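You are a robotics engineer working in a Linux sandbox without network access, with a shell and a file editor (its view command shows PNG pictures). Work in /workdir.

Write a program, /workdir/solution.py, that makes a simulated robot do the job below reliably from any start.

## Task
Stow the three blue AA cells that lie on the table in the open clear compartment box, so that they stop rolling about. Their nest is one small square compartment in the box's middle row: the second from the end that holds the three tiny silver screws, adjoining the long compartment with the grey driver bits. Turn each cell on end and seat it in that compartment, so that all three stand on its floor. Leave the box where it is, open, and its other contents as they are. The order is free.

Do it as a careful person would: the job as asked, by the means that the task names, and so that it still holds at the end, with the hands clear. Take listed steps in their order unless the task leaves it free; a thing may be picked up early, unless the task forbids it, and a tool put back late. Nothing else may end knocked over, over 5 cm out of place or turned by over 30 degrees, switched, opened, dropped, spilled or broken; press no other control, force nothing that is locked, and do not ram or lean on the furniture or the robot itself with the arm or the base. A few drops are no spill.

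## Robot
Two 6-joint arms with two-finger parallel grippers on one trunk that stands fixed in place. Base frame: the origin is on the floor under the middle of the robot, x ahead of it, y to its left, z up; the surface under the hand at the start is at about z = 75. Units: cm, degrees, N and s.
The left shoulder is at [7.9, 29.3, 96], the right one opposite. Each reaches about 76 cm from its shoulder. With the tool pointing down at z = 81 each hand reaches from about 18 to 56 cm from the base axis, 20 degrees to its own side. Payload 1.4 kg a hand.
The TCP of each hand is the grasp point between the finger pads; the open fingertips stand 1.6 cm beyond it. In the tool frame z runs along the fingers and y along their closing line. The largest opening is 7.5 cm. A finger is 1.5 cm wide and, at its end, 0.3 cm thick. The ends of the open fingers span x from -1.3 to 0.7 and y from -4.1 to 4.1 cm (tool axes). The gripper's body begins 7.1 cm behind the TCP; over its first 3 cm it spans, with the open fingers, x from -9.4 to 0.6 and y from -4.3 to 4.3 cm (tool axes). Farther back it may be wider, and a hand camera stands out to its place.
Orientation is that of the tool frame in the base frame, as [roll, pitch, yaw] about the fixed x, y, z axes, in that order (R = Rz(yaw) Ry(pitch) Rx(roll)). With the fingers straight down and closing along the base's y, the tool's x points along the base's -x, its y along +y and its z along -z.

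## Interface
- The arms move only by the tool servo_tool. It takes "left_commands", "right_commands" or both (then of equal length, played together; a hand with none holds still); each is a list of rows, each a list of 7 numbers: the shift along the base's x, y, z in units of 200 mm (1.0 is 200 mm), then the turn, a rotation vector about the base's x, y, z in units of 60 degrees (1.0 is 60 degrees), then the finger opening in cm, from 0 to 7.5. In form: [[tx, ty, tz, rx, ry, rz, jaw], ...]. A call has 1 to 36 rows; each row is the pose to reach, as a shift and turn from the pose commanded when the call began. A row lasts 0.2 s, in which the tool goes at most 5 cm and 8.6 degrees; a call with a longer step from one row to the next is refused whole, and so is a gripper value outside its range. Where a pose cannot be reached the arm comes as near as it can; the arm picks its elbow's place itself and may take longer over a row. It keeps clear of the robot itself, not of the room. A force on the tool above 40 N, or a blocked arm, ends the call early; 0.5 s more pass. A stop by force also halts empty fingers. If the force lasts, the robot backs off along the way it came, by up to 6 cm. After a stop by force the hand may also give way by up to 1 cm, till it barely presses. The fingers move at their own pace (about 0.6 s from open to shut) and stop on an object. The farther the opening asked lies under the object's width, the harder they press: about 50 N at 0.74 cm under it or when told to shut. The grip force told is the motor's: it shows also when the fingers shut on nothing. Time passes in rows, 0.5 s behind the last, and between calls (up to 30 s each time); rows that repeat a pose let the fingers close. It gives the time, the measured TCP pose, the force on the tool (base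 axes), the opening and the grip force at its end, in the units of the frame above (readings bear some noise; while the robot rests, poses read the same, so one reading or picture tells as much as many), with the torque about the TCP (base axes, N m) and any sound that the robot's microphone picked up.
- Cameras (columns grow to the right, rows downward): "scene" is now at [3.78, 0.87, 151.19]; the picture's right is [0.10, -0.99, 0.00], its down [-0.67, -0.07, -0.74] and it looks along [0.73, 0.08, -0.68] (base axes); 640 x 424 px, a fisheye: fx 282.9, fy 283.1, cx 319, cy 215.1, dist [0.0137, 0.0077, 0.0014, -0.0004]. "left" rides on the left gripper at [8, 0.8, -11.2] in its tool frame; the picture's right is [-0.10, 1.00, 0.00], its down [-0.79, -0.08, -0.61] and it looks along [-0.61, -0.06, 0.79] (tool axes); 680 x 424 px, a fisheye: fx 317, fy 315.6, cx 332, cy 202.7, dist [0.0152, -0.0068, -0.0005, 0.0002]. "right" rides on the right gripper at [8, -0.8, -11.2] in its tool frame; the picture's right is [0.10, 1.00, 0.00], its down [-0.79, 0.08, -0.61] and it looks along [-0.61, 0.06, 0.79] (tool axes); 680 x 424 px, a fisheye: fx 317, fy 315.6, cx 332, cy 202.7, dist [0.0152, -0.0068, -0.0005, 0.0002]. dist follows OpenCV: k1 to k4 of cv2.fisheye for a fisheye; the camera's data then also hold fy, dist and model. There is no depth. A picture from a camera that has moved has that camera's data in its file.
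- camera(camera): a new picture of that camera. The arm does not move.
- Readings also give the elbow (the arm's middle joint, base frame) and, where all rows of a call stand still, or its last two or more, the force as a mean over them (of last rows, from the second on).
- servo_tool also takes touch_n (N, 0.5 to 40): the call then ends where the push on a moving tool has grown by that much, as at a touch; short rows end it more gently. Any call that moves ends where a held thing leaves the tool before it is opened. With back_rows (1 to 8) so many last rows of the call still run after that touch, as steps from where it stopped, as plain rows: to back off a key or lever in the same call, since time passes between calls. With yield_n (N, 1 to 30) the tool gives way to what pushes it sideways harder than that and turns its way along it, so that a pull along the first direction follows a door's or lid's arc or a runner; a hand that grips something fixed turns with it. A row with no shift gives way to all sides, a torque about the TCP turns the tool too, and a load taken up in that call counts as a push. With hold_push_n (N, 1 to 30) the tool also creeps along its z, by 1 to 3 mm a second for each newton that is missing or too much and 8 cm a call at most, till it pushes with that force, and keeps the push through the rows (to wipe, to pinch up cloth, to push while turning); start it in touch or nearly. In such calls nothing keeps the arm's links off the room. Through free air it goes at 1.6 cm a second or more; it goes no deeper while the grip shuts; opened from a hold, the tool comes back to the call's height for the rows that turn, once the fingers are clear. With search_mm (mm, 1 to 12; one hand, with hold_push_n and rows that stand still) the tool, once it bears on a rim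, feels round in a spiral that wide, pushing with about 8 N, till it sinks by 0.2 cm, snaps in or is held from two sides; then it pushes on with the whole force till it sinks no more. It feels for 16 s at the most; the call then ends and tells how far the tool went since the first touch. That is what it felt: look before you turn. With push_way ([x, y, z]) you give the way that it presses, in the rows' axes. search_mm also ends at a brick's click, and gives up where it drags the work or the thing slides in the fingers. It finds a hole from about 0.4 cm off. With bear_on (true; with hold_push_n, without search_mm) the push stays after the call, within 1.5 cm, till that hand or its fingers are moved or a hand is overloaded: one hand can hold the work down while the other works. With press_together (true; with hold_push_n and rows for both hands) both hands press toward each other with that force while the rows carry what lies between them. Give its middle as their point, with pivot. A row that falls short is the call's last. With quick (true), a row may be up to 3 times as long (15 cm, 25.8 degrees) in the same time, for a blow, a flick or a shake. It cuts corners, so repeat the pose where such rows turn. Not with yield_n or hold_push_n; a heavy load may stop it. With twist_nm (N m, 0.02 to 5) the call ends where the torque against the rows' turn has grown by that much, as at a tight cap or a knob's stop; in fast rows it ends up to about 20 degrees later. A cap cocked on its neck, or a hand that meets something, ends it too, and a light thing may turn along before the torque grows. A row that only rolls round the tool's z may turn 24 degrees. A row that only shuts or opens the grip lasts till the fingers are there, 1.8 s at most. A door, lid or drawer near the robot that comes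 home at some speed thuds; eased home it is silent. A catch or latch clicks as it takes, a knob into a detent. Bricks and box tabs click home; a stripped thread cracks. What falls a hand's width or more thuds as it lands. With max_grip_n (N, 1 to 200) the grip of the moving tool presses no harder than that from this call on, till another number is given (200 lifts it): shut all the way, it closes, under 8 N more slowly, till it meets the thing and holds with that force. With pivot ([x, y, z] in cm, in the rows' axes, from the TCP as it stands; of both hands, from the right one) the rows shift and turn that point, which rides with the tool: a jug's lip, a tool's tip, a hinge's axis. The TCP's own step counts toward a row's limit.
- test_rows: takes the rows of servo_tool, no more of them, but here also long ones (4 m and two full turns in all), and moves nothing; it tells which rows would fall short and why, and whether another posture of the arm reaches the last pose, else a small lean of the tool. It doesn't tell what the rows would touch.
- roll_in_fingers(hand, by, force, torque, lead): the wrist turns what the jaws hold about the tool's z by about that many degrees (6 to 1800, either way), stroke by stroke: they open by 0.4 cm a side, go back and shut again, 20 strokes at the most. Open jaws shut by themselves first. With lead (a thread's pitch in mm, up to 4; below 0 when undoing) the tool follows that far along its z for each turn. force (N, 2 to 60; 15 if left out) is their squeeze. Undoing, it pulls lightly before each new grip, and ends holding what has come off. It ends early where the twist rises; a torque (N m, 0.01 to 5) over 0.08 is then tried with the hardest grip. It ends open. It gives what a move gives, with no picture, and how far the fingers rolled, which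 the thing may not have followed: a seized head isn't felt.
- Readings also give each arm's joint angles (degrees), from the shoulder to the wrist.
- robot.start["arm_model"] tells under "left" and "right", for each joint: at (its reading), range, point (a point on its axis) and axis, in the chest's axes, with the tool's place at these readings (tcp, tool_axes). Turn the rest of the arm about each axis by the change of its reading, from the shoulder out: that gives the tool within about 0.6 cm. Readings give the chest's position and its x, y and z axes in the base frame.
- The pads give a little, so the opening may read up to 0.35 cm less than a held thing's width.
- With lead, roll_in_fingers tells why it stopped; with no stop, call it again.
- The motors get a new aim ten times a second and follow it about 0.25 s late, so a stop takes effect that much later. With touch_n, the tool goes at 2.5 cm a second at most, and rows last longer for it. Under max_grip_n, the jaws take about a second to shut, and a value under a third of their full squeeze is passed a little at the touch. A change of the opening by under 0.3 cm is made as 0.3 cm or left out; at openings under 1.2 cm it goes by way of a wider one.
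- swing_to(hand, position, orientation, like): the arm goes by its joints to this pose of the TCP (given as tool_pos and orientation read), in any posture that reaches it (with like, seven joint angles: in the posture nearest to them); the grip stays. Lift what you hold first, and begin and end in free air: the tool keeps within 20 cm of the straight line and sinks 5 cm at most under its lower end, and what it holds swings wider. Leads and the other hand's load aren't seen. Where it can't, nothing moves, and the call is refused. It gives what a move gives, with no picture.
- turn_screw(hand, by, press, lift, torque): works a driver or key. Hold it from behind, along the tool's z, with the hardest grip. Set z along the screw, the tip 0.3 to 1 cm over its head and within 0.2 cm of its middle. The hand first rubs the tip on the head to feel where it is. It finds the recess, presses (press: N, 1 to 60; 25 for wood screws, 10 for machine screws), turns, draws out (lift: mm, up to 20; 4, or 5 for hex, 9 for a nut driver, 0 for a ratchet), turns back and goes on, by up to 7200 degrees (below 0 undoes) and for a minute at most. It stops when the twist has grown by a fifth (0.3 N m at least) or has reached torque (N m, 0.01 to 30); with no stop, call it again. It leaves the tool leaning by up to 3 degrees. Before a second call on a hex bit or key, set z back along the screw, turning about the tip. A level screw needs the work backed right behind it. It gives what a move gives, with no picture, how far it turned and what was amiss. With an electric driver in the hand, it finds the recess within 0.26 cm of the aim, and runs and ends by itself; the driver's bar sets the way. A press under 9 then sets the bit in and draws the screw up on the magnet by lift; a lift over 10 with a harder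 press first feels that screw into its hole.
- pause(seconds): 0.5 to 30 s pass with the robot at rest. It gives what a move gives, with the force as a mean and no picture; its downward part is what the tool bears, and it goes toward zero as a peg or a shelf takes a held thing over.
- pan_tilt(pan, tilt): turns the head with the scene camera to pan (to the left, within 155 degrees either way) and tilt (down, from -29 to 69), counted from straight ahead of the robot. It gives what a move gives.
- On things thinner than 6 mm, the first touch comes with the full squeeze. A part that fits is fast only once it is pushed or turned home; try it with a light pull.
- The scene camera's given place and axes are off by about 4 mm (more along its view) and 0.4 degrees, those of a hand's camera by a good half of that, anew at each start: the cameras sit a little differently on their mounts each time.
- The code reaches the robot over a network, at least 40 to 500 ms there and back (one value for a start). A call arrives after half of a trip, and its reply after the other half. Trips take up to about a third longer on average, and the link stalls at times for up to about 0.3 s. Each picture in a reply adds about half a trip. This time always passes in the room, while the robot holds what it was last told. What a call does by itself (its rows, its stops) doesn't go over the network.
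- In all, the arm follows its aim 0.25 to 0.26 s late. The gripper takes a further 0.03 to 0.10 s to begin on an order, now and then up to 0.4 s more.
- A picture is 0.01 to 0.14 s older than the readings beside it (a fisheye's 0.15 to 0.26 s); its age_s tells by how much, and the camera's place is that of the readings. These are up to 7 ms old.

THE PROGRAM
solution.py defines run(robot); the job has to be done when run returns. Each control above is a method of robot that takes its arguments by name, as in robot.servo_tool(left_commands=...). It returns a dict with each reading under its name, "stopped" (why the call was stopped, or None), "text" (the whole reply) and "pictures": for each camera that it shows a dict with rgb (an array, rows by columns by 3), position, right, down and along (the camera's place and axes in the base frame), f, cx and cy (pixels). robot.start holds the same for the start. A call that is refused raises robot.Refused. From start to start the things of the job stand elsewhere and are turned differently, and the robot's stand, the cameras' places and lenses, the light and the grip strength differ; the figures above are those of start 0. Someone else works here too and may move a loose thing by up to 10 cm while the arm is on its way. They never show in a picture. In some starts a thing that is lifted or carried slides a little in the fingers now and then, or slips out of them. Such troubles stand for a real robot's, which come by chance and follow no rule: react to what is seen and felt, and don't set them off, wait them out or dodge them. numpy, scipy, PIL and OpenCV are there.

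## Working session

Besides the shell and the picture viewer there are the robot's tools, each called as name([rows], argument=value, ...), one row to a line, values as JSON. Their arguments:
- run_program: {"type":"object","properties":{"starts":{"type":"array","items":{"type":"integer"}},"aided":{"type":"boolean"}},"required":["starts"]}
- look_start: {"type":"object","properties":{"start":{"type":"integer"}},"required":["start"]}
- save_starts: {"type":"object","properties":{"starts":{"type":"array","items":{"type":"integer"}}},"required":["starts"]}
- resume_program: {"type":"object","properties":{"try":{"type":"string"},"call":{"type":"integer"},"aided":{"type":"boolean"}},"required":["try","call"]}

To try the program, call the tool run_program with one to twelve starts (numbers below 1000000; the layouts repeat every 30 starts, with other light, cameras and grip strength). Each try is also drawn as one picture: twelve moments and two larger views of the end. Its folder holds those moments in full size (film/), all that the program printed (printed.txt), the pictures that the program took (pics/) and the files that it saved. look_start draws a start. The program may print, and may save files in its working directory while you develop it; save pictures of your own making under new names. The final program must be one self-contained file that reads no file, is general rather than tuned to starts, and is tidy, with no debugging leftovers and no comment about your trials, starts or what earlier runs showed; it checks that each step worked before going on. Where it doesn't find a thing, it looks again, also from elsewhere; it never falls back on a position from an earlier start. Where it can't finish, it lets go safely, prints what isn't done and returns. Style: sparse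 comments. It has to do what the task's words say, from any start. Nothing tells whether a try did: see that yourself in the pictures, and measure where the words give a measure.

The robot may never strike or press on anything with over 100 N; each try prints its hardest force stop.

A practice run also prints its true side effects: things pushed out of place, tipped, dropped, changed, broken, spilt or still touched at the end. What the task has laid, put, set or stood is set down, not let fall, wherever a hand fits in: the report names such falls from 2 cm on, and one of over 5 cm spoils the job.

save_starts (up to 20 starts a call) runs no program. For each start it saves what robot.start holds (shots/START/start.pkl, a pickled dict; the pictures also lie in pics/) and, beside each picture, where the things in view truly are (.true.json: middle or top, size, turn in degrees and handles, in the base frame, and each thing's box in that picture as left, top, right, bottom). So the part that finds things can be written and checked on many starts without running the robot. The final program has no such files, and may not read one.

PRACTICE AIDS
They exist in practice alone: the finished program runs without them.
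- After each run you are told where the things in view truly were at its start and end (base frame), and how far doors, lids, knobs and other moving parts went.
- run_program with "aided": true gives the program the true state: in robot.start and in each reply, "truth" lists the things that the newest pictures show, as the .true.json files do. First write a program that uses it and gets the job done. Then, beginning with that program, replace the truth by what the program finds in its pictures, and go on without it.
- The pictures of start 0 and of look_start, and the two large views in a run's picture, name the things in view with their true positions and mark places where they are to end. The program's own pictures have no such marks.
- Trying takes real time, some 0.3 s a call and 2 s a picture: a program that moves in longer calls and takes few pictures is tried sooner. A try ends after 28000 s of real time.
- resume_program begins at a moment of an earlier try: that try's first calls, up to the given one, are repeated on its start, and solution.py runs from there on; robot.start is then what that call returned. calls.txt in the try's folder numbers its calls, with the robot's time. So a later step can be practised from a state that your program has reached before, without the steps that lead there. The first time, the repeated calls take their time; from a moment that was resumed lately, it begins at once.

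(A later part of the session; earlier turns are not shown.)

```bash
cd /workdir && cat src/b_arm.py src/z_debug.py
```

```text
class Trouble(Exception):
    """A step did not work out."""


def tool(yaw, tilt):
    """Hand axes: jaws close level, fingers lean forward along yaw by tilt, the camera is behind."""
    return Rot.from_euler('ZY', [yaw, 180 - tilt], degrees=True).as_matrix()


def spread_about(lever, cm, degrees):
    """Covariance of a camera pose that is unsure by a shift and by a turn about a point at -lever."""
    M = np.eye(6)
    M[:3, 3:] = np.radians(np.cross(np.eye(3), lever).T)
    return M @ np.diag([cm ** 2] * 3 + [degrees ** 2] * 3) @ M.T


TIP = np.array([0.6, 0.0, 1.6])
JOINTS = [0, 1, 3, 4, 5, 6]
WIDE = 7.5
# The servo is unsteady with the elbow nearly straight.
ELBOW = (38, 152)

# Per joint, in degrees: backlash, error not worth a correction, and lead needed against friction.
PLAY = np.array([0.17, 0, 0, 0.04, 0.09, 0.03])
SLACK = np.array([0.04, 0.06, 0.08, 0.1, 0.15, 0.25])
LEAD_UP = np.array([0.2, 0.55, 0.3, 0.15, 0.4, 0.35]) + PLAY
LEAD_DOWN = np.array([0.2, 0.8, 0.3, 0.25, 0.35, 0.3]) + PLAY

# Error model: joint offsets, joint sag, base shift, base turn, camera turn.
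ERROR_MEAN = np.r_[np.zeros(6), 0, 0.2, 0.7, 1.3, 1.3, 0, np.zeros(9)]
ERROR_SPREAD = np.r_[1.5, 2, 2, 3.5, 3.5, 3.5, 0.01, 0.5, 0.5, 0.6, 0.8, 0.01, 1.5, 1.5, 0.8, 0.4, 1.2, 1.2, [0.25] * 3]


class Arm:
    def __init__(self, robot, name):
        self.robot, self.name, self.side = robot, name, 1 if name == 'left' else -1
        start = robot.start
        model, chest, origin = start['arm_model'][name], np.array(start['chest axes']).T, start['chest position']
        self.zero, self.limits = np.array(model['at'])[JOINTS], np.array(model['range'])[JOINTS]
        self.points = np.array(model['point'])[JOINTS] @ chest.T + origin
        self.axes = unit(np.array(model['axis'])[JOINTS] @ chest.T)
        self.tcp = chest @ model['tcp'] + origin, Rot.from_matrix(chest @ np.array(model['tool_axes']).T).as_matrix()
        self.shoulder = self.points[0]
        self.error, self.fixes, self.tips = ERROR_MEAN.copy(), [], []
        self.motor, self.play, self.command, self.jaw = self.zero, np.zeros(6), self.zero, WIDE
        self.read(start)
        view, (p, R) = View(start['pictures'][name]), self.chain(self.motor)[:2]
        self.mount, self.mount_R = (view.p - p) @ R, R.T @ view.R
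        self.mount_shift, self.trail = np.zeros(3), []

    def chain(self, q):
        """Nominal TCP pose, joint axes and joint points."""
        R, t, axes, points = np.eye(3), np.zeros(3), np.zeros((6, 3)), np.zeros((6, 3))
        for i, step in enumerate(rot(self.axes * (q - self.zero)[:, None])):
            axes[i], points[i] = R @ self.axes[i], R @ self.points[i] + t
            t, R = t + R @ (self.points[i] - step @ self.points[i]), R @ step
        return R @ self.tcp[0] + t, R @ self.tcp[1], axes, points

    def load(self, q):
        p, _, axes, points = self.chain(q)
        return (np.cross((points[5] + p) / 2 - points, -UP) * axes).sum(1) / 40

    def pose(self, q=None):
        """The TCP's true pose as far as the error model knows it."""
        q = (self.q if q is None else q) + self.error[:6]
        p, R = self.chain(q + self.error[6:12] * self.load(q))[:2]
        base = rot(self.error[15:18])
        return self.shoulder + self.error[12:15] + base @ (p - self.shoulder), base @ R

    def camera_pose(self, q):
        p, R = self.pose(q)
        skew = rot(self.error[18:])
        return p + R @ (TIP + skew @ (self.mount + self.mount_shift - TIP)), R @ skew @ self.mount_R

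    def solve(self, p, R, seed=None, margin=2.5):
        """Joint angles for a true pose, or None."""
        base = rot(self.error[15:18])
        p, R = self.shoulder + (p - self.shoulder - self.error[12:15]) @ base, base.T @ R
        q = (self.zero if seed is None else seed) + self.error[:6]
        for _ in range(30):
            at, axes_now, axes, points = self.chain(q)
            miss = np.r_[p - at, np.radians(20 * turn(R @ axes_now.T))]
            if np.linalg.norm(miss) < 0.005:
                q = q - self.error[6:12] * self.load(q - self.error[6:12] * self.load(q)) - self.error[:6]
                free = min((q - self.limits[:, 0]).min(), (self.limits[:, 1] - q).min(), q[2] - ELBOW[0], ELBOW[1] - q[2])
                return q if free > margin else None
            J = np.vstack([np.cross(axes, at - points).T, 20 * axes.T])
            step = np.degrees(np.linalg.solve(J.T @ J + 0.3 * np.eye(6), J.T @ miss))
            q = np.clip(q + step * min(1, 25 / np.abs(step).max()), self.limits[:, 0] - 8, self.limits[:, 1] + 8)
        return None

    def read(self, reply):
        """Take over the readings; the finer pose reading sharpens the rounded joint angles."""
        q = np.array(reply[self.name + '_joint angles'])[JOINTS]
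        p, R, axes, points = self.chain(q)
        told = Rot.from_euler('xyz', reply[self.name + '_orientation'], degrees=True).as_matrix()
        A = np.vstack([np.radians(np.cross(axes, p - points).T) * 7, axes.T, np.eye(6)])
        q = q + np.linalg.lstsq(A, np.r_[(reply[self.name + '_tool_pos'] - p) * 7, turn(told @ R.T), np.zeros(6)], rcond=None)[0]
        self.play = np.clip(self.play - (q - self.motor), -PLAY, PLAY)
        self.motor, self.q, self.opening = q, q + self.play, reply[self.name + '_opening']

    def stride(self, a, b):
        """How many rows the step between two joint poses needs."""
        (p0, R0), (p1, R1) = self.chain(a)[:2], self.chain(b)[:2]
        return max(np.linalg.norm(p1 - p0) / 4.5, np.linalg.norm(turn(R1 @ R0.T)) / 8, np.abs(b - a).max() / 8)

    def send(self, commands):
        steps = []
        for a, b in zip([self.command] + commands, commands):
            steps += list(np.linspace(a, b, int(self.stride(a, b)) + 2)[1:])
        for first in range(0, len(steps), 36):
            batch, (p0, R0) = steps[first:first + 36], self.chain(self.command)[:2]
            poses = [self.chain(q)[:2] for q in batch]
            rows = [np.r_[(p - p0) / 20, turn(R @ R0.T) / 60, self.jaw].tolist() for p, R in poses]
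            reply = self.robot.servo_tool(**{self.name + '_commands': rows})
            self.read(reply)
            self.command = batch[-1]
            if reply['stopped'] or 'out of reach' in reply['text']:
                self.command = self.motor
                raise Trouble(f"the {self.name} arm stopped: {reply['stopped'] or 'out of reach'}")

    def follow(self, path, rest=0, slack=SLACK):
        """Run through joint poses, leading each joint by its friction."""
        at, command, commands = self.q, self.command, []
        for q in path:
            step = q - at
            command = np.where(step > slack, np.maximum(q + LEAD_UP, command + 0.6 * step),
                               np.where(step < -slack, np.minimum(q - LEAD_DOWN, command + 0.6 * step), command))
            command = np.clip(command, q - LEAD_DOWN - 1, q + LEAD_UP + 1)
            at = np.where(np.abs(step) > slack, q, at)
            commands.append(command)
        self.trail += path
        self.send(commands + commands[-1:] * rest)

    def settle(self, q, within):
        for _ in range(3):
            if np.linalg.norm(self.pose()[0] - self.pose(q)[0]) < within:
                return
            self.follow([q])
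        if np.linalg.norm(self.pose()[0] - self.pose(q)[0]) > within + 0.3:
            raise Trouble(f'something is in the way of the {self.name} hand')

    def line(self, p, R, step=2.5, start=None):
        """Joint poses along a straight line, or None."""
        q = self.q if start is None else start
        (p0, R0), path = self.pose(q), []
        angle = turn(R @ R0.T)
        count = int(max(np.linalg.norm(p - p0) / step, np.linalg.norm(angle) / min(2 * step, 5))) + 1
        for t in np.arange(1, count + 1) / count:
            q = self.solve(p0 + t * (p - p0), rot(t * angle) @ R0, q, margin=1)
            if q is None:
                return None
            path.append(q)
        return path

    def sweep(self, start, end):
        """Joint poses along a joint-space line."""
        probes = np.linspace(start, end, 5)
        return list(np.linspace(start, end, int(5.5 * max(map(self.stride, probes, probes[1:]))) + 2)[1:])

    def move(self, p, R, step=2.5, within=None):
        path = self.line(p, R, step)
        if path is None:
            raise Trouble(f'the {self.name} arm cannot reach {np.round(p, 1)}')
        self.follow(path)
        if within:
            self.settle(path[-1], within)

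    def rise(self, height, step=1.5):
        """Go up, and also inwards where the reach ends."""
        p, R = self.pose()
        for inwards in (0, 0.3, 0.8, 1.5):
            path = self.line(p + height * (UP + inwards * unit(level(self.shoulder - p, 0))), R, step)
            if path:
                return self.follow(path)
        raise Trouble(f'the {self.name} arm cannot rise')

    def touch_down(self, p, R):
        """Lower to about p until the hand is held up, then take the pressure off."""
        for height in (0.9, 0.5, *np.arange(0.2, -1.2, -0.25)):
            path = self.line(p + height * UP, R, step=0.4)
            if path is None:
                break
            self.follow(path, slack=SLACK * ([1, 1, 1, 1, 1, 1] if height > 0.4 else [3, 1, 1, 1, 3, 3]))
            if height < 0.8 and self.pose()[0][2] - p[2] - height > 0.33:
                self.send([self.motor + (LEAD_UP - LEAD_DOWN) / 2])
                return self.pose()[0][2] - p[2]
        raise Trouble('nothing was felt under the cell')

    def grip(self, opening):
        self.jaw = opening
        self.send([self.command] * 2)
        self.trail = [self.q]

    def holding(self):
        return self.jaw == 0 and self.opening > 0.9

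    def swing(self, q):
        """Go by the joints; this also makes the commanded pose known again."""
        p, R = self.chain(q)[:2]
        self.read(self.robot.swing_to(hand=self.name, position=p.tolist(), like=np.insert(q, 2, 0).tolist(),
                                      orientation=Rot.from_matrix(R).as_euler('xyz', degrees=True).tolist()))
        self.command = q

    def look(self):
        """A hand picture, taken at rest, with the camera's pose as the error model has it."""
        p0, R0, axes, points = self.chain(self.motor)
        last = p0 + R0 @ self.mount
        for _ in range(4):
            view = View(self.robot.camera(camera=self.name)['pictures'][self.name])
            if np.linalg.norm(view.p - last) < 0.25:
                break
            last = view.p
        R = view.R @ self.mount_R.T
        J = np.vstack([np.radians(np.cross(axes, p0 - points).T) * 7, axes.T, 0.3 * np.eye(6)])
        shift = np.r_[(view.p - R @ self.mount - p0) * 7, turn(R @ R0.T), np.zeros(6)]
        self.motor = self.motor + np.linalg.lstsq(J, shift, rcond=None)[0]
        view.q = self.q = self.motor + self.play
        view.p, view.R = self.camera_pose(view.q)
        return view

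    def note_fingertips(self, view):
        """Place the camera on the hand by where it sees the open fingertips."""
        view.p, view.R = self.mount, self.mount_R
        tips = TIP + np.outer([-1, 1], [0, self.opening / 2 + 0.11, 0])
        off_ray = [np.eye(3) - np.outer(d, d) for d in view.rays([fingertip(view, uv) for uv in view.project(tips)])]
        A, b = np.vstack(off_ray), np.concatenate([M @ (tip - self.mount) for M, tip in zip(off_ray, tips)])
        if np.isfinite(A).all():
            shift = np.linalg.lstsq(A, b, rcond=None)[0]
            if np.linalg.norm(A @ shift - b) < 0.06 and np.linalg.norm(shift) < 1.3:
                self.tips.append(shift)
                self.mount_shift = np.median(self.tips, axis=0)
        view.p, view.R = self.camera_pose(view.q)

    def sight(self, view, box, cm, degrees):
        """The camera's pose as the box's rims give it: (q, p, R, information, score)."""
        view.p, view.R = self.camera_pose(view.q)
        score, p, R, information = locate_camera(view, box, spread_about(view.p - self.pose(view.q)[0], cm, degrees))
        return view.q, p, R, information, score

    def calibrate(self, trust_last=False):
        """Fit the error model to all fixes; the last one may be made to hold exactly."""
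        for doubt in (30, 10, 4, 2.5, 2.5) if not trust_last else (2.5, 2.5):
            N, b = np.diag(ERROR_SPREAD ** -2), (ERROR_MEAN - self.error) / ERROR_SPREAD ** 2
            for fix in self.fixes:
                q, p, R, information, _ = fix
                at, axes_now = self.camera_pose(q)
                tcp, hand, axes, points = self.chain(q + self.error[:6])

                def turning(directions, about):
                    return np.vstack([np.radians(np.cross(directions, at - about).T), directions.T])

                joints = turning(axes, points)
                J = np.hstack([joints, joints * self.load(q + self.error[:6]), np.eye(6, 3),
                               turning(np.eye(3), self.shoulder), turning(hand.T, tcp + hand @ TIP)])
                exact = trust_last and fix is self.fixes[-1]
                noise = np.diag([0.07 ** 2] * 3 + [0.15 ** 2] * 3) * (0.01 if exact else 1)
                W = np.linalg.inv(np.linalg.inv(information + 1e-3 * np.eye(6)) + noise)
                miss = np.r_[p - at, turn(R @ axes_now.T)]
                W = W if exact else W / (1 + miss @ W @ miss / (6 * doubt ** 2)) ** 2
                N, b = N + J.T @ W @ J, b + J.T @ W @ miss
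            self.error = self.error + np.linalg.solve(N, b)


# ---------------- debug harness ----------------
import pickle as _pk, traceback as _tb, time as _tm
_L = {'log': [], 'txt': [], 'truth': None, 'n': 0, 't': 0, 'calls': []}
np.set_printoptions(suppress=True, precision=2, linewidth=200)
def _say(*a): _L['txt'].append('[%d %.0fs] ' % (_L['n'], _L['t']) + ' '.join(str(x) for x in a))
class _Rb:
    def __init__(s, r): s._r = r; s.start = r.start; s.Refused = r.Refused; s._tr(r.start)
    def _tr(s, rep):
        t = rep.get('truth')
        if t:
            t = t['things'] if isinstance(t, dict) else t
            _L['truth'] = [x for x in t if x['name'] in ('aa battery', 'compartment box')]
    def __getattr__(s, n):
        f = getattr(s._r, n)
        def g(**k):
            rep = f(**k); _L['n'] += 1; _L['t'] = rep.get('time_s', _L['t']); s._tr(rep)
            if n == 'camera':
                pic = dict(rep['pictures'][k['camera']]); pic['rgb'] = cv2.imencode('.png', pic['rgb'])[1]
                _L['log'].append({'n': _L['n'], 'cam': k['camera'], 'pic': pic, 'truth': _L['truth']})
            elif rep.get('stopped') or 'reach' in rep.get('text', '') or 'sound' in rep.get('text', '').lower():
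                _say('REPLY', rep.get('stopped'), [l for l in rep['text'].split('\n') if 'reach' in l or 'sound' in l.lower()])
            return rep
        return g
def _off():
    b = [t for t in _L['truth'] or [] if t['name'] == 'compartment box']
    if b: _L['off'] = np.array(b[0]['centre']) * [1, 1, 0], b[0]['yaw'] - 90
    return _L.get('off')
def _true(p):
    o = _off(); job = _L['job']
    if not o: return ''
    fr = Box(o[0][0], o[0][1], o[1]); T = [t for t in _L['truth'] if t['name'] == 'aa battery']
    if not T: return ''
    w = fr.world(job.box.local(p)); t = min(T, key=lambda t: np.linalg.norm(w - t['centre']))
    return 'err %s yaw %s tilt %s' % (w - t['centre'], t['yaw'], t['tilt'])
def _wrap(cls, name, after=None, before=None):
    f = getattr(cls, name)
    def g(s, *a, **k):
        if before: before(s, *a)
        r = f(s, *a, **k)
        if after: after(s, r, *a)
        return r
    setattr(cls, name, g)
def _desc(c): return 'loc %s yaw %.0f lean %.0f mis %.2f ev %.1f' % (_L['job'].box.local(c.p), bearing(-c.a), c.lean, c.misfit or 0, c.evidence)
def _mark(s, view): _L['log'][-1].update(p=view.p, R=view.R, tool=s.pose(view.q), box=_L['job'].box.__dict__, q=view.q)
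_wrap(Arm, 'look', lambda s, r: _mark(s, r))
_wrap(Arm, 'send', lambda s, r, c: _L['calls'].append((_L['n'], s.name, len(c), s.command.copy(), s.motor.copy(), s.pose(), s.opening)))
_wrap(Arm, 'grip', lambda s, r, o: _say('grip', o, s.opening, 'tip', _L['job'].box.local(s.pose()[0] + s.pose()[1] @ TIP)))
_wrap(Arm, 'touch_down', lambda s, r, p, R: _say('down', s.pose()[0] - p))
_wrap(Job, 'survey', lambda s, r: _say('survey', s.box.p, s.box.yaw, [s.box.local(c.p)[:2] for c in s.loose]))
_wrap(Job, 'ready', lambda s, r, arm: _L.pop('cal') and _say('cal', arm.name, np.array([f[4] for f in arm.fixes]), arm.mount_shift, len(arm.tips)), lambda s, arm: _L.update(cal=not arm.fixes))
def _obs(s, r, arm, c): _say('obs', arm.name[0], 'off %.1f' % r, _desc(c), _true(c.p)); _L['log'][-1]['cells'] = [(c.p, c.a)]
_wrap(Job, 'observe', _obs)
_wrap(Arm, 'sight', lambda s, r, *a: _L.update(sight=r))
def _fix(s, r, arm):
    _say('  fix %.2f' % _L['sight'][4], r.p - _L['log'][-1]['p'], turn(r.R @ _L['log'][-1]['R'].T)); _mark(arm, r)
_wrap(Job, 'look', _fix)
_refit = refit_held
def refit_held(view, p, R, g):
    r = _refit(view, p, R, g); c = Cell(p + R @ r.p, R @ r.a, r.misfit)
    _say('held', r.p, 'd', r.p - g.p, 'tilt %.1f' % upright_tilt(r), _desc(c), _true(c.p)); _L['log'][-1]['cells'] = [(c.p, c.a)]
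    return r
def _ver(s, r, *a):
    for c, o in zip(s.seated, _L['old']): _say('seated', s.box.local(c.p)[:2] - NEST, 'moved', (c.p - o)[:2], 'score %.2f' % c.misfit, _true(c.p))
    _L['log'][-1]['cells'] = [(c.p, c.a) for c in s.seated]; _L['log'][-1]['verify'] = _L['old']
_wrap(Job, 'verify', _ver, lambda s, *a: _L.update(old=[c.p for c in s.seated]))
_wrap(Job, 'set_down', before=lambda s, arm, c, h, spot, yaw, tilt: _say('carry', arm.name[0], s.box.local(spot), 'yaw %.0f tilt %.0f' % (yaw, tilt), 'held', h.p))
_wrap(Job, 'plan_seat', lambda s, r: _say('plan', s.box.local(r[0])[:2] - NEST, s.box.local(r[1])[:2] - NEST, r[2:]))
_wrap(Job, '__init__', lambda s, r, rb: _L.update(job=s))
_run, _print = run, print
def print(*a): _say('PRINT', *a); _print(*a)
def run(robot):
    t0 = _tm.process_time()
    try: _run(_Rb(robot))
    except Exception: _say(_tb.format_exc()); _print(_tb.format_exc()[-600:])
    _print('seated', len(_L['job'].seated)); _say('end cpu %.0f' % (_tm.process_time() - t0))
    open('dbg.txt', 'w').write('\n'.join(_L['txt']) + '\n'); _pk.dump({k: _L[k] for k in ('log', 'calls')}, open('log.pkl', 'wb'))
```

```bash
cd /workdir && cat src/c_task.py
```

```text
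SLANT = 43
# Where the cells are to stand in the nest, and the hand's yaw for each.
SLOTS = (((-0.9, -0.9), 0), ((0.9, -0.9), 0), ((0.0, 0.9), 90))
# Free places on the table, in the box's frame.
LAY_SITES = [(-4, -23), (-4, -30), (3, -26)] + [(-12.9, y) for y in (4, 8, 0, 12, -4, 16, -8)]
STAND_SITES = [(0, -19.5), (-6, -20), (-6, -27), (-11, -23), (1, -28), (-8, -34)]
CALIBRATION_VIEWS = ((0, 10), (50, 0), (-50, 0), (-30, 40), (80, -25), (35, 40), (-80, -30), (0, -15))


def hand_spheres(opening, side):
    """Centres and radii that cover the hand; the first six are the fingers' ends."""
    w = opening / 2
    pairs = [(0.1, w + 0.15, 1.2, 0.4), (0.4, w + 0.4, -1.2, 0.4), (-2.6, w + 0.4, -1.2, 0.4), (0, w + 1.0, -4, 0.6),
             (-5, w + 1.0, -4, 0.6), (0, max(w + 2.3, 3.8), -7, 0.8), (-9, 3.9, -7.4, 0.5), (-4.5, max(w + 2.3, 3.8), -7.5, 0.8)]
    return np.array([(x, s * y, z, r) for x, y, z, r in pairs for s in (1, -1)] +
                    [(8.5, 0.8 * side, -11.9, 2.5), (4, 0, -12, 2), (-4.4, 0, -14, 4), (-4.4, 0, -19, 4.5)])


def attitude(R):
    """Yaw and tilt of hand axes."""
    yaw = bearing(R[:, 1]) - 90
    return yaw, np.degrees(np.arctan2(R[:, 2] @ heading(yaw), -R[2, 2]))


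def lying_grasp(cell, twist, tilt, station=0.0):
    """Hand pose that pinches a lying cell this far from its middle, the fingertips almost on the table."""
    yaw = bearing(-cell.a) + twist
    R = tool(yaw, tilt)
    return level(cell.p + station * cell.a - 0.8 * (1 - tilt / 45) * heading(yaw), TABLE + 0.15) - R @ TIP, R


def slant_grasp(cell):
    return lying_grasp(cell, 0, SLANT, 0.8)


def top_grasp(cell, yaw, tilt):
    R = tool(yaw, tilt)
    return cell.p + (HALF - 1.05) * UP - 0.35 * heading(yaw) - R @ TIP, R


def in_hand(cell, p, R):
    """The cell in the axes of the hand at p, R, once the jaws have centred it."""
    return Cell((cell.p - p) @ R * [1, 0, 1], cell.a @ R * [1, 0, 1])


def hand_over(held, spot, bottom, yaw, tilt):
    """Hand pose that holds the cell over a spot with its lowest point at the given height."""
    R = tool(yaw, tilt)
    rise = abs((R @ held.a)[2])
    return level(spot, bottom + HALF * rise + RADIUS * np.sqrt(max(0, 1 - rise ** 2))) - R @ held.p, R


def upright_tilt(held):
    return np.degrees(np.arctan2(-held.a[0], -held.a[2]))


def refit_held(view, p, R, gripped):
    """The cell in the hand at p, R; since it was gripped it may have slid, or swung about the pads."""
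    pads = gripped.p + BLUE[1] * gripped.a

    def build(x):
        a = rot([0, x[3], 0]) @ gripped.a
        return [Cell(p + R @ (pads + (x[2] - BLUE[1]) * a + [x[0], x[1], 0]), R @ a)]

    cell = fit_cells(view, build, np.array([0.02, 0.08, 0.3, 3]))[0]
    return Cell((cell.p - p) @ R * [1, 0.5, 1], cell.a @ R, cell.misfit)


class Job:
    def __init__(self, robot):
        self.robot, self.left, self.right = robot, Arm(robot, 'left'), Arm(robot, 'right')
        self.box, self.box_sure, self.parked, self.surveys = None, False, set(), 0
        self.loose, self.seated, self.setbacks = [], [], []

    # Keeping clear

    def clear(self, arm, p, R, opening, skip=None, margin=0.0):
        spheres = hand_spheres(opening, arm.side)
        at, r = spheres[:, :3] @ R.T + p, spheres[:, 3] + margin
        x, y, _ = self.box.local(at).T
        floor = np.where(x > 12, TABLE + 3, TABLE + 0.8)
        floor[:6] = TABLE - 1
        floor[self.box.gap(at) < r + 0.35] = RIM + 0.5
        # Stay high by the robot's chest and beyond the working area.
        floor[(at[:, 0] - r < 17) | ((x > 5) & (y + r > 39))] = 91
        spines = [cell.spine() for cell in self.loose + self.seated if cell is not skip]
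        return (at[:, 2] - r > floor).all() and all(
            (np.linalg.norm(at[:, None] - spine, axis=2) > r[:, None] + RADIUS + 0.4).all() for spine in spines)

    def feasible(self, arm, p, R, opening, skip=None):
        """Joint angles for a pose that is free and can be reached from above, or None."""
        if self.clear(arm, p, R, opening, skip) and self.clear(arm, p + 4 * UP, R, opening, skip):
            q = arm.solve(p, R, margin=6)
            if q is not None and arm.solve(p + 4 * UP, R, q, margin=5) is not None:
                return q
        return None

    def travel(self, arm, p, R, opening):
        """Bring an empty hand to a pose by way of free air."""
        self.park(self.left if arm is self.right else self.right)
        goal, (p0, R0) = arm.solve(p, R, margin=0), arm.pose()
        if goal is None:
            raise Trouble(f'the {arm.name} arm cannot reach {np.round(p, 1)}')
        for height in (0, 82, 86, 90, 95):
            ends = []
            for q, at, axes in ((arm.q, p0, R0), (goal, p, R)):
                lift, inwards = max(0, height - at[2]), unit(level(arm.shoulder - at, 0))
                lines = (arm.line(at + lift * (UP + k * inwards), axes, start=q) for k in (0, 0.4, 1))
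                ends.append([q] + (next(filter(None, lines), []) if lift else []))
            middle = arm.sweep(ends[0][-1], ends[1][-1])
            if all(self.clear(arm, *arm.pose(q), WIDE, margin=1.0) and arm.pose(q)[0][2] > TABLE + 4 for q in middle):
                break
        self.parked.discard(arm)
        arm.jaw = opening
        path = [arm.q] + ends[0][1:] + middle + ends[1][::-1][1:]
        arm.follow(path[1:-1] + [0.4 * path[-2] + 0.6 * goal, 0.1 * path[-2] + 0.9 * goal, goal], rest=1)

    def park(self, arm):
        if arm not in self.parked:
            p = arm.pose()[0]
            if p[2] < 88:
                arm.rise(89 - p[2], 2.5)
            q = arm.solve(np.array([27, 42 * arm.side, 97.0]), tool(0, 0))
            arm.jaw = WIDE
            arm.follow(arm.sweep(arm.q, q))
            arm.swing(q)
            self.parked.add(arm)

    def carry_path(self, arm, held, start, spot, yaw, tilt, skip):
        """Joint poses that take a held cell low round the box to a spot, or None."""
        p0, R0 = arm.pose(start)
        source, (yaw0, tilt0) = p0 + R0 @ held.p, attitude(R0)
        twists = [wrap(y - bearing(at - arm.shoulder)) for y, at in ((yaw0, source), (yaw, spot))]
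        corners = self.box.world([(-12.9, 17, 0), (-12.9, -17, 0)])
        room = min(3.3, self.box.gap(source), self.box.gap(spot)) - 0.2
        for via in ([], [0], [1], [0, 1], [1, 0]):
            route = np.array([source, *corners[via], spot])[:, :2]
            marks = np.r_[0, np.cumsum(np.linalg.norm(np.diff(route, axis=0), axis=1) + 1e-3)]

            def along(t):
                return np.array([np.interp(t * marks[-1], marks, c) for c in route.T] + [0])

            if all(self.box.gap(along(t)) > room for t in np.linspace(0, 1, 40)):
                break
        count = int(marks[-1] / 2 + (abs(twists[1] - twists[0]) + abs(tilt - tilt0)) / 6) + 2
        # The wrist can only lean back once it has arrived and turned sideways.
        arrival, tilts = (0.7, (tilt0, 20, 20, tilt)) if tilt < 0 else (1, [tilt] * 4)
        for bottom in (TABLE + 2.0, TABLE + 4.6):
            for going, turning in (((0, 1), (0, 1)), ((0, 0.6), (0.5, 1)), ((0.5, 1), (0, 0.6))):
                q, path = start, []
                for t in np.linspace(0, 1, count):
                    at = along(np.interp(t / arrival, going, (0, 1)))
                    facing = bearing(at - arm.shoulder) + np.interp(t / arrival, turning, twists)
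                    p, R = hand_over(held, at, bottom, facing, np.interp(t, (0, 0.25, 0.65, 1), tilts))
                    new = arm.solve(p, R, q, margin=1) if self.clear(arm, p, R, 1.5, skip) else None
                    if new is None:
                        break
                    q, path = new, path + (arm.sweep(q, new) if path else arm.line(p, R, 0.6, q) or [new])
                else:
                    return path
        return None

    # Looking

    def survey(self):
        """Find the box and the loose cells with the head camera, turning it differently each time."""
        self.park(self.left)
        self.park(self.right)
        pan, tilt = ((0, 60), (0, 52), (15, 56), (-15, 56))[self.surveys % 4]
        self.surveys += 1
        self.robot.pan_tilt(pan=pan, tilt=tilt)
        self.robot.pause(seconds=0.5)
        view = View(self.robot.camera(camera='scene')['pictures']['scene'])
        box, score = find_box(view)
        if score < 0.45:
            raise Trouble('the box was not found')
        if not self.box_sure or apart(box.p, self.box.p) > 2 or abs(box.yaw - self.box.yaw) > 6:
            self.seated = [Cell(box.world(self.box.local(cell.p))) for cell in self.seated]
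            self.box, self.box_sure, self.left.fixes, self.right.fixes = box, True, [], []
        standing, self.loose = [cell for cell in self.loose if cell.lean < 45], []
        for blob in blue_blobs(view, 90, 0.25, 0.4):
            patch = view.ground(blob, TABLE + RADIUS) + self.box.p - box.p
            spot = patch.mean(0)
            x, y, _ = self.box.local(spot)
            if self.box.gap(spot) > 0 and x < 26 and abs(y) < 50 and spot[0] > 18:
                self.loose.append(Cell(spot, heading(bearing(np.linalg.svd(patch - spot)[2][0])), misfit=None))
        for cell in standing:
            self.loose = [other for other in self.loose if apart(other.p, cell.p) > 2.5] + [cell]
        self.loose.sort(key=lambda cell: (sum(apart(cell.p, spot) < 4 for spot in self.setbacks), cell.lean > 45,
                                          apart(cell.p, self.box.world([-12, -20, 0]))))

    def ready(self, arm):
        """Unless it is done, look at the box from several postures and fit the arm's errors."""
        if arm.fixes:
            return
        views = []
        for twist, tilt in CALIBRATION_VIEWS[:8 if arm is self.right else 5]:
            target = self.box.world([-2, 4 * arm.side, RIM])
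            outwards = unit(level(target - arm.shoulder, 0))
            R = tool(bearing(outwards) + twist * arm.side, tilt)
            for back in range(0, 22, 3):
                p = target - back * outwards - R @ (arm.mount + 24 * np.array([-0.36, 0, 0.93]))
                if arm.solve(p, R, margin=6) is not None and self.clear(arm, p, R, WIDE, margin=2.5):
                    self.travel(arm, p, R, WIDE)
                    views.append(arm.look())
                    arm.note_fingertips(views[-1])
                    break
        for cm, degrees in ((1.0, 3), (0.3, 0.6)):
            arm.fixes = [fix for fix in (arm.sight(view, self.box, cm, degrees) for view in views) if fix[4] > 0.5]
            arm.calibrate()
        arm.fixes = [fix for fix in arm.fixes if np.linalg.norm(fix[1] - arm.camera_pose(fix[0])[0]) < 0.6]
        if len(arm.fixes) < max(3, 0.6 * len(views)):
            arm.fixes, arm.error, self.box_sure = [], ERROR_MEAN.copy(), False
            raise Trouble(f'the {arm.name} camera does not make out the box')

    def look(self, arm, on_box=False):
        """A hand picture whose pose is set right against the box wherever that shows well."""
        view = arm.look()
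        fix = arm.sight(view, self.box, 0.3, 0.5)
        if fix[4] > 0.68 and np.linalg.norm(fix[1] - view.p) < 1 and np.linalg.norm(turn(fix[2] @ view.R.T)) < 2:
            arm.fixes.append(fix)
            arm.calibrate(trust_last=True)
            view.p, view.R = arm.camera_pose(view.q)
        elif on_box:
            self.box_sure = False
            raise Trouble('the box is not where it was')
        return view

    def observe(self, arm, cell):
        """Update a loose cell from a hand picture. Returns how far off it was."""
        view = self.look(arm)
        others = [other for other in self.loose + self.seated if other is not cell]
        spots = [(view.ground(blob, TABLE + 1).mean(0), blob) for blob in blue_blobs(view, np.linalg.norm(view.p - cell.p))]
        for spot, blob in sorted(spots, key=lambda s: apart(s[0], cell.p)):
            if apart(spot, cell.p) > 14 or any(apart(spot, other.p) < min(3, apart(spot, cell.p)) for other in others):
                continue
            found = read_cell(view, blob)
            if found.misfit < 0.35 and self.box.gap(found.p) > 0:
                break
        else:
            self.loose.remove(cell)
            raise Trouble('the cell is not where it was')
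        off = apart(found.p, cell.p) + 6 * np.linalg.norm(np.cross(found.a, cell.a))
        if cell.misfit is not None and off < 3.5 and found.lean > 45:
            evidence = found.evidence + np.sign(found.a @ cell.a) * cell.evidence
            if evidence < 0:
                found.p, found.a = found.p + sum(BLUE) * found.a, -found.a
            found.evidence = abs(evidence)
        off += 10 * (found.a @ cell.a < 0)
        cell.p, cell.a, cell.misfit, cell.evidence, cell.seen_by = found.p, found.a, found.misfit, found.evidence, arm
        cell.doubted = cell.doubted and off < 0.7
        return off

    def viewpoint(self, arm, cell, twist):
        """A hand pose that shows the cell from obliquely above, or None."""
        yaw = bearing(cell.p - arm.shoulder) + twist
        for tilt in (10, 5, 20, 30, 40):
            R = tool(yaw, tilt)
            p = cell.p - R @ arm.mount - 22 * tool(yaw, max(30, tilt + 12))[:, 2]
            if arm.solve(p, R, margin=4) is not None and self.clear(arm, p, R, WIDE, margin=0.5):
                return p, R
        return None

    def inspect(self, cell, arm=None):
        """Look at a cell, if need be from several sides, until its plus end is clear."""
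        if arm is None:
            arm = self.right if apart(cell.p, self.right.shoulder) < 52 or self.box.local(cell.p)[1] < 0 else self.left
        self.ready(arm)
        for twist in (0, 45, -45):
            pose, expected = self.viewpoint(arm, cell, twist), cell.p
            if pose:
                self.travel(arm, *pose, WIDE)
                self.observe(arm, cell)
                if apart(expected, cell.p) < 4 and (cell.lean < 45 or cell.evidence > 0.9):
                    return
        if cell.seen_by is not arm:
            raise Trouble('a cell is out of reach')

    # Handling

    def take(self, arm, cell, grasp, opening=3.6):
        """Grip a cell in the pose that grasp gives. Returns it in the hand's axes, or None if it has moved."""
        hover = (2.8 if cell.lean < 45 else 3.5) * UP
        for _ in range(3):
            p, R = grasp(cell)
            if np.linalg.norm(arm.pose()[0] - p - hover) > 4 or np.linalg.norm(turn(arm.pose()[1] @ R.T)) > 30:
                self.travel(arm, p + hover, R, opening)
            else:
                arm.jaw = opening
                arm.move(p + hover, R, step=1.0)
            if attitude(R)[1] > 32:
                # So low a view can only confirm; a doubt is settled by a look from above.
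                cell.doubted = not (shows(self.look(arm), cell) or cell.doubted)
                off = 10 * cell.doubted
            else:
                off = self.observe(arm, cell)
            if off > 3.5:
                return None
            if off < 1.0:
                break
        p, R = grasp(cell)
        arm.move(p + 0.6 * hover, R, step=0.6, within=0.25)
        arm.move(p, R, step=0.5, within=0.15)
        held = in_hand(cell, *arm.pose())
        arm.grip(0)
        if not 1.0 < arm.opening < 1.7:
            arm.grip(opening)
            raise Trouble('the jaws missed the cell')
        return held

    def set_down(self, arm, cell, held, spot, yaw, tilt):
        """Carry the held cell to a spot on the table and let go of it there."""
        path = self.carry_path(arm, held, arm.q, spot, yaw, tilt, cell)
        if path is None:
            raise Trouble('there is no way to carry the cell')
        arm.follow(path)
        if not arm.holding():
            raise Trouble('the cell slipped out')
        arm.touch_down(*hand_over(held, spot, TABLE, yaw, tilt))
        p, R = arm.pose()
        arm.grip(4.5)
        cell.a = UP if tilt < 0 else heading(bearing(R @ held.a))
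        cell.p, cell.seen_by = level(p + R @ held.p, TABLE + (HALF if tilt < 0 else RADIUS)), None
        arm.rise(4.5)

    def free_spots(self, sites, cell):
        spots = [self.box.world([x, y, TABLE + RADIUS]) for x, y in sites]
        return [s for s in spots if all(other is cell or apart(other.p, s) > 7 for other in self.loose)]

    def plan_stand(self, cell):
        """Spot, yaw and tilt at which the right hand can stand this lying cell, or None."""
        arm, (p, R) = self.right, slant_grasp(cell)
        q, held = self.feasible(arm, p, R, 3.6, cell), in_hand(cell, p, R)
        for spot in self.free_spots(STAND_SITES, cell) if q is not None else []:
            for yaw in (-90, -105, -75, 90, 105):
                goal = spot, yaw, upright_tilt(held)
                if (self.feasible(arm, *hand_over(held, spot, TABLE, *goal[1:]), 4.5, cell) is not None
                        and self.carry_path(arm, held, q, *goal, cell)):
                    return goal
        return None

    def plan_relay(self, cell):
        """Arm, grasp, opening and goal that lay the cell where the right hand can stand it, or None."""
        targets = [(spot, yaw) for spot in self.free_spots(LAY_SITES, cell) for yaw in (45, 60, 30, 75, 15, 90, 0, 105, -30, -60)
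                   if self.feasible(self.right, *slant_grasp(Cell(spot, -heading(yaw))), 5.0, cell) is not None]
        for opening, tilt, arm, twist in product((3.6, 2.6), (0, 10, 20, 30, 40), (self.right, self.left), (0, 180)):
            grasp = partial(lying_grasp, twist=twist, tilt=tilt)
            q, held = self.feasible(arm, *grasp(cell), opening, cell), in_hand(cell, *grasp(cell))
            for spot, yaw in targets if q is not None else []:
                goal = spot, yaw + twist, tilt
                if (self.feasible(arm, *hand_over(held, spot, TABLE, *goal[1:]), 4.5, cell) is not None
                        and self.carry_path(arm, held, q, *goal, cell)):
                    return arm, grasp, opening, goal
        return None

    def plan_seat(self):
        """Entry point, final place, yaw and tilt that leave most room for the next cell and the fingers."""
        axis = np.arange(-1.1, 1.11, 0.05)
        grid = np.stack(np.meshgrid(axis, axis), -1).reshape(-1, 2)
        others = [self.box.local(cell.p)[:2] - NEST for cell in self.seated]
        room = np.min([(NEST_HALF - np.abs(grid)).min(1) - RADIUS] +
                      [np.linalg.norm(grid - other, axis=1) - 2 * RADIUS for other in others], axis=0)
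        slot, wish = SLOTS[len(others)]
        options = []
        for yaw in range(-90, 121, 10):
            fingers = np.full(len(grid), 9.0)
            for other in others:
                ahead, aside = (other - grid) @ heading(yaw)[:2], np.abs((other - grid) @ heading(yaw + 90)[:2])
                fingers = np.minimum(fingers, np.hypot(np.maximum(np.abs(ahead - 0.5) - 1.15, 0),
                                                       np.maximum(np.abs(aside - 1.05) - 0.4, 0)) - RADIUS)
            value = 10 * np.minimum(np.minimum(room, fingers), 0.38) - np.linalg.norm(grid - slot, axis=1)
            options += [(value.max() - abs(yaw - wish) / 100 - (tilt - 20) / 40, value.argmax(), yaw, tilt) for tilt in (20, 28)]
        for _, best, yaw, tilt in sorted(options, reverse=True):
            entry = (np.minimum(room, 0.65) - 0.1 * np.linalg.norm(grid - grid[best], axis=1)).argmax()
            entry, place = (self.box.world([*(NEST + grid[i]), FLOOR + HALF]) for i in (entry, best))
            p, R = top_grasp(Cell(place), yaw + self.box.yaw, tilt)
            if all(self.right.solve(p + z * UP, R, margin=5) is not None for z in (0, 6)):
                return entry, place, yaw + self.box.yaw, tilt
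        raise Trouble('the compartment is out of reach')

    def seat(self, cell):
        arm = self.right
        self.ready(arm)
        entry, place, yaw, tilt = self.plan_seat()
        held = gripped = self.take(arm, cell, partial(top_grasp, yaw=yaw, tilt=tilt))
        if held is None:
            return
        over = FLOOR + 2 * HALF + 0.7 if self.seated else RIM + 0.8

        def pose(spot, bottom):
            return hand_over(held, spot, bottom, yaw, upright_tilt(held))

        def checked():
            view = self.look(arm, on_box=True)
            found = refit_held(view, *arm.pose(), gripped)
            if not arm.holding() or found.misfit > 0.5:
                raise Trouble('the cell has slipped')
            return found

        arm.move(*pose(cell.p, TABLE + 2), step=0.6)
        arm.move(*pose(self.box.world([NEST[0], -BOX_HALF[1] - 3, 0]), RIM + 0.8), step=1.0)
        held = checked()
        arm.move(*pose(entry - 4 * self.box.R[:, 1], over), step=1.2)
        for _ in range(3):
            arm.move(*pose(entry, over), step=1.0, within=0.15)
            held = checked()
            if apart(arm.pose()[0], pose(entry, over)[0]) < 0.2:
                break
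        arm.move(*pose(entry, RIM - 2), step=0.5, within=0.15)
        self.look(arm, on_box=True)
        arm.move(*pose(place, FLOOR + 1.5), step=0.3, within=0.1)
        self.look(arm, on_box=True)
        if arm.touch_down(*pose(place, FLOOR)) > 0.8:
            raise Trouble('the cell does not reach the floor')
        p, R = arm.pose()
        arm.grip(1.9)
        self.loose.remove(cell)
        self.seated.append(Cell(level(p + R @ held.p, FLOOR + HALF)))
        arm.rise(2.2, 0.4)
        arm.jaw = WIDE
        arm.rise(3)
        self.verify(self.look(arm, on_box=True))

    def verify(self, view):
        for cell in self.seated:
            cell.p, cell.misfit = find_top(view, cell.p, 0.5)

    def advance(self, cell):
        """Bring a cell one step nearer to its nest."""
        if cell.lean < 45:
            return self.seat(cell)
        self.inspect(cell)
        goal = cell.lean > 45 and self.plan_stand(cell)
        if goal and cell.seen_by is not self.right:
            self.inspect(cell, self.right)
            goal = cell.lean > 45 and self.plan_stand(cell)
        if cell.lean > 45:
            plan = (self.right, slant_grasp, 3.6, goal) if goal else self.plan_relay(cell)
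            if plan is None:
                raise Trouble('no hand can take the cell')
            arm, grasp, opening, goal = plan
            self.ready(arm)
            held = self.take(arm, cell, grasp, opening)
            if held:
                self.set_down(arm, cell, held, *goal)

    def put_back(self, arm):
        """Take a held cell back along the way it came."""
        trail = arm.trail[:np.argmin([np.abs(q - arm.q).max() for q in arm.trail]) + 1]
        p, R = arm.pose(trail[0])
        arm.follow([q for q in trail[::-1] if np.linalg.norm(arm.pose(q)[0] - p) > 1.2] or [arm.q])
        arm.touch_down(p, R)

    def let_go(self):
        for arm in (self.left, self.right):
            steps = [self.put_back] if arm.holding() else []
            steps += [lambda arm: arm.grip(max(arm.jaw, arm.opening + 1)), lambda arm: arm.rise(2.5, 0.5)] if arm.jaw == 0 else []
            for step in steps + [self.park]:
                with suppress(Trouble, self.robot.Refused):
                    step(arm)

    def work(self):
        while len(self.seated) < 3 and len(self.setbacks) < 4:
            cell = None
            try:
                self.survey()
                if not self.loose:
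                    raise Trouble('no loose cell is in sight')
                cell = self.loose[0]
                for _ in range(8):
                    self.advance(cell)
                    if cell not in self.loose:
                        break
                else:
                    raise Trouble('the cell does not get to its nest')
            except (Trouble, self.robot.Refused) as trouble:
                print('Setback:', trouble)
                self.setbacks.append(cell.p if cell else np.zeros(3))
                self.let_go()


def run(robot):
    job = Job(robot)
    job.work()
    job.let_go()
```

```bash
cd /workdir && ls runs | tail -8 && cut -c1-190 runs/015_start0/dbg.txt
```

```text
011_start6
012_start6
013_start6
014_start6
015_start0
015_start2
015_start6
015_start8
[7 9s] survey [46.5  -0.24  0.  ] 1.0 [array([  3.46, -25.43]), array([20.48, -7.79]), array([ 3.61, 16.87]), array([-7.28, 34.53])]
[23 47s] cal right [0.74 0.82 0.82 0.79 0.88 0.71 0.92 0.56] [-0.57  0.26  0.63] 6
[25 52s]   fix 0.92 [-0.24  0.06  0.08] [ 0.04 -0.1  -0.13]
[25 52s] obs r off 0.3 loc [  3.31 -25.6   75.68] yaw 70 lean 90 mis 0.04 ev 2.3 err [ 0.01  0.2  -0.02] yaw 69.0 tilt 0
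[27 56s]   fix 0.63 [0. 0. 0.] [0. 0. 0.]
[29 60s]   fix 0.91 [-0.05  0.01  0.  ] [-0.06  0.02  0.02]
[29 60s] obs r off 12.0 loc [  9.05 -28.07  75.68] yaw -5 lean 90 mis 0.14 ev 0.9 err [ 0.05  0.23 -0.02] yaw -5.0 tilt 41
[31 63s]   fix 0.80 [ 0.08  0.   -0.1 ] [0.05 0.16 0.06]
[31 63s] obs r off 0.2 loc [  8.93 -27.97  75.69] yaw -5 lean 90 mis 0.08 ev 3.1 err [-0.07  0.33 -0.01] yaw -5.0 tilt 41
[33 67s]   fix 0.00 [0. 0. 0.] [0. 0. 0.]
[36 72s] grip 0 1.29 tip [  8.04 -27.91  75.16]
[36 72s] carry r [  0.   -19.5   75.71] yaw -90 tilt -47 held [-0.44  0.    1.83]
[45 88s] down [0.16 0.07 0.04]
[46 89s] grip 4.5 4.49 tip [  0.17 -18.88  78.47]
[47 90s] plan [-0.65 -0.7 ] [-0.9 -0.9] (np.float64(1.0), 20)
[49 96s]   fix 0.92 [-0.04  0.03 -0.02] [ 0.11 -0.03  0.04]
[49 96s] obs r off 7.0 loc [  1.21 -19.43  75.62] yaw -179 lean 90 mis 0.29 ev 1.4 err [ 0.91  0.27 -1.88] yaw 62.0 tilt 90
[51 98s]   fix 0.89 [-0.07 -0.03  0.06] [-0.11 -0.14 -0.06]
[51 98s] PRINT Setback: the cell is not where it was
[57 105s] survey [46.5  -0.24  0.  ] 1.0 [array([21.  , -8.01]), array([ 3.41, 16.73]), array([-7.48, 34.33]), array([  0.21, -20.  ])]
[59 111s]   fix 0.00 [0. 0. 0.] [0. 0. 0.]
[59 111s] PRINT Setback: the cell is not where it was
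[65 119s] survey [46.5  -0.24  0.  ] 1.0 [array([ 3.47, 16.83]), array([-7.41, 34.36]), array([  0.53, -20.05]), array([20.47, -6.95])]
[75 142s] cal left [0.86 0.84 0.94 0.8  0.9 ] [0.17 0.34 0.22] 5
[77 147s]   fix 0.87 [-0.24 -0.34  0.17] [ 0.24 -0.07  0.03]
[77 147s] obs l off 0.8 loc [ 2.81 17.29 75.69] yaw -67 lean 90 mis 0.06 ev 1.9 err [ 0.01 -0.11 -0.01] yaw -69.0 tilt 0
[79 150s]   fix 0.59 [0. 0. 0.] [0. 0. 0.]
[79 150s] obs l off 0.3 loc [ 2.95 17.09 75.67] yaw -68 lean 90 mis 0.05 ev 2.7 err [ 0.15 -0.31 -0.03] yaw -69.0 tilt 0
[84 156s] PRINT Setback: something is in the way of the left hand
[90 164s] survey [46.5  -0.24  0.  ] 1.0 [array([-7.33, 34.34]), array([  0.61, -20.  ]), array([20.63, -8.95]), array([ 3.56, 16.71])]
[92 167s]   fix 0.82 [ 0.56 -0.03  0.07] [-0.58 -0.27 -0.18]
[92 167s] obs l off 1.6 loc [-7.59 33.4  75.69] yaw 123 lean 90 mis 0.04 ev 2.3 err [ 0.21 -0.4  -0.01] yaw 122.0 tilt 0
[94 173s]   fix 0.00 [0. 0. 0.] [0. 0. 0.]
[94 173s] obs l off 0.3 loc [-7.47 33.24 75.67] yaw 123 lean 90 mis 0.05 ev 4.3 err [ 0.33 -0.56 -0.03] yaw 122.0 tilt 0
[97 177s] grip 0 1.33 tip [-7.01 32.55 75.1 ]
[97 177s] carry l [-12.9   16.    75.71] yaw 45 tilt 0 held [-0.21  0.    1.06]
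[105 188s] down [ 0.04  0.03 -0.14]
[106 189s] grip 4.5 4.52 tip [-13.44  15.47  75.04]
[109 194s]   fix 0.90 [ 0.14 -0.21  0.11] [-0.07 -0.1   0.12]
[109 194s] obs l off 0.3 loc [-12.61  15.98  75.69] yaw 44 lean 90 mis 0.06 ev 7.0 err [ 0.09 -0.12 -0.01] yaw 44.0 tilt 22
[114 206s]   fix 0.77 [-0.05 -0.31 -0.09] [-0.27 -0.03  0.02]
[114 206s] obs r off 0.1 loc [-12.69  15.99  75.69] yaw 44 lean 90 mis 0.06 ev 8.4 err [ 0.01 -0.11 -0.01] yaw 44.0 tilt 22
[116 209s]   fix 0.81 [-0.42 -0.    0.26] [0.37 0.21 0.1 ]
[121 215s] grip 0 1.29 tip [-13.33  15.49  75.22]
[121 215s] carry r [ -6.   -27.    75.71] yaw -90 tilt -47 held [-0.31 -0.    1.79]
[129 233s] down [ 0.09 -0.03  0.1 ]
[130 234s] grip 4.5 4.49 tip [ -5.9  -26.54  78.41]
[131 236s] plan [-0.65 -0.7 ] [-0.9 -0.9] (np.float64(1.0), 20)
[133 241s]   fix 0.86 [ 0.18  0.19 -0.11] [ 0.1  -0.02 -0.05]
[133 241s] obs r off 0.2 loc [ -5.69 -27.04  77.48] yaw -180 lean 0 mis 0.22 ev 0.0 err [ 0.11  0.26 -0.02] yaw 14.0 tilt 90
[136 245s] grip 0 1.29 tip [ -6.1  -27.08  78.86]
[139 249s]   fix 0.92 [-0.17 -0.11  0.03] [-0.03 -0.17  0.04]
[139 249s] held [0.69 0.01 3.15] d [-0.09  0.01  0.09] tilt 15.7 loc [  1.06 -16.3   82.23] yaw -5 lean 4 mis 0.26 ev 0.0 err [ 0.06  0.1  -0.07] yaw -25.0 tilt 90
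[142 253s]   fix 0.82 [-0.12 -0.06 -0.07] [-0.09 -0.03 -0.09]
[142 253s] held [0.69 0.01 3.02] d [-0.09  0.01 -0.04] tilt 17.4 loc [ 0.34 -7.21 82.35] yaw -174 lean 2 mis 0.13 ev 0.0 err [-0.06  0.09 -0.05] yaw 174.0 tilt 89
[144 255s]   fix 0.80 [0.07 0.03 0.04] [0.09 0.07 0.04]
[149 258s]   fix 0.80 [ 0.04 -0.01 -0.02] [-0.07  0.1  -0.03]
[156 264s] down [0.18 0.11 0.05]
[157 266s] grip 1.9 1.87 tip [ 0.17 -7.32 79.15]
[160 268s]   fix 0.81 [-0.1   0.03 -0.01] [-0.03 -0.11  0.07]
[160 268s] seated [-0.74 -0.76] moved [-0.06  0.02] score 0.88 err [0.06 0.12 0.  ] yaw -1.0 tilt 90
[166 276s] survey [46.5  -0.24  0.  ] 1.0 [array([  0.55, -20.04]), array([20.1 , -7.89]), array([ 3.4 , 16.75])]
[168 281s]   fix 0.87 [0.05 0.03 0.05] [ 0.07 -0.08 -0.05]
[168 281s] PRINT Setback: the cell is not where it was
[171 286s] end cpu 13
```

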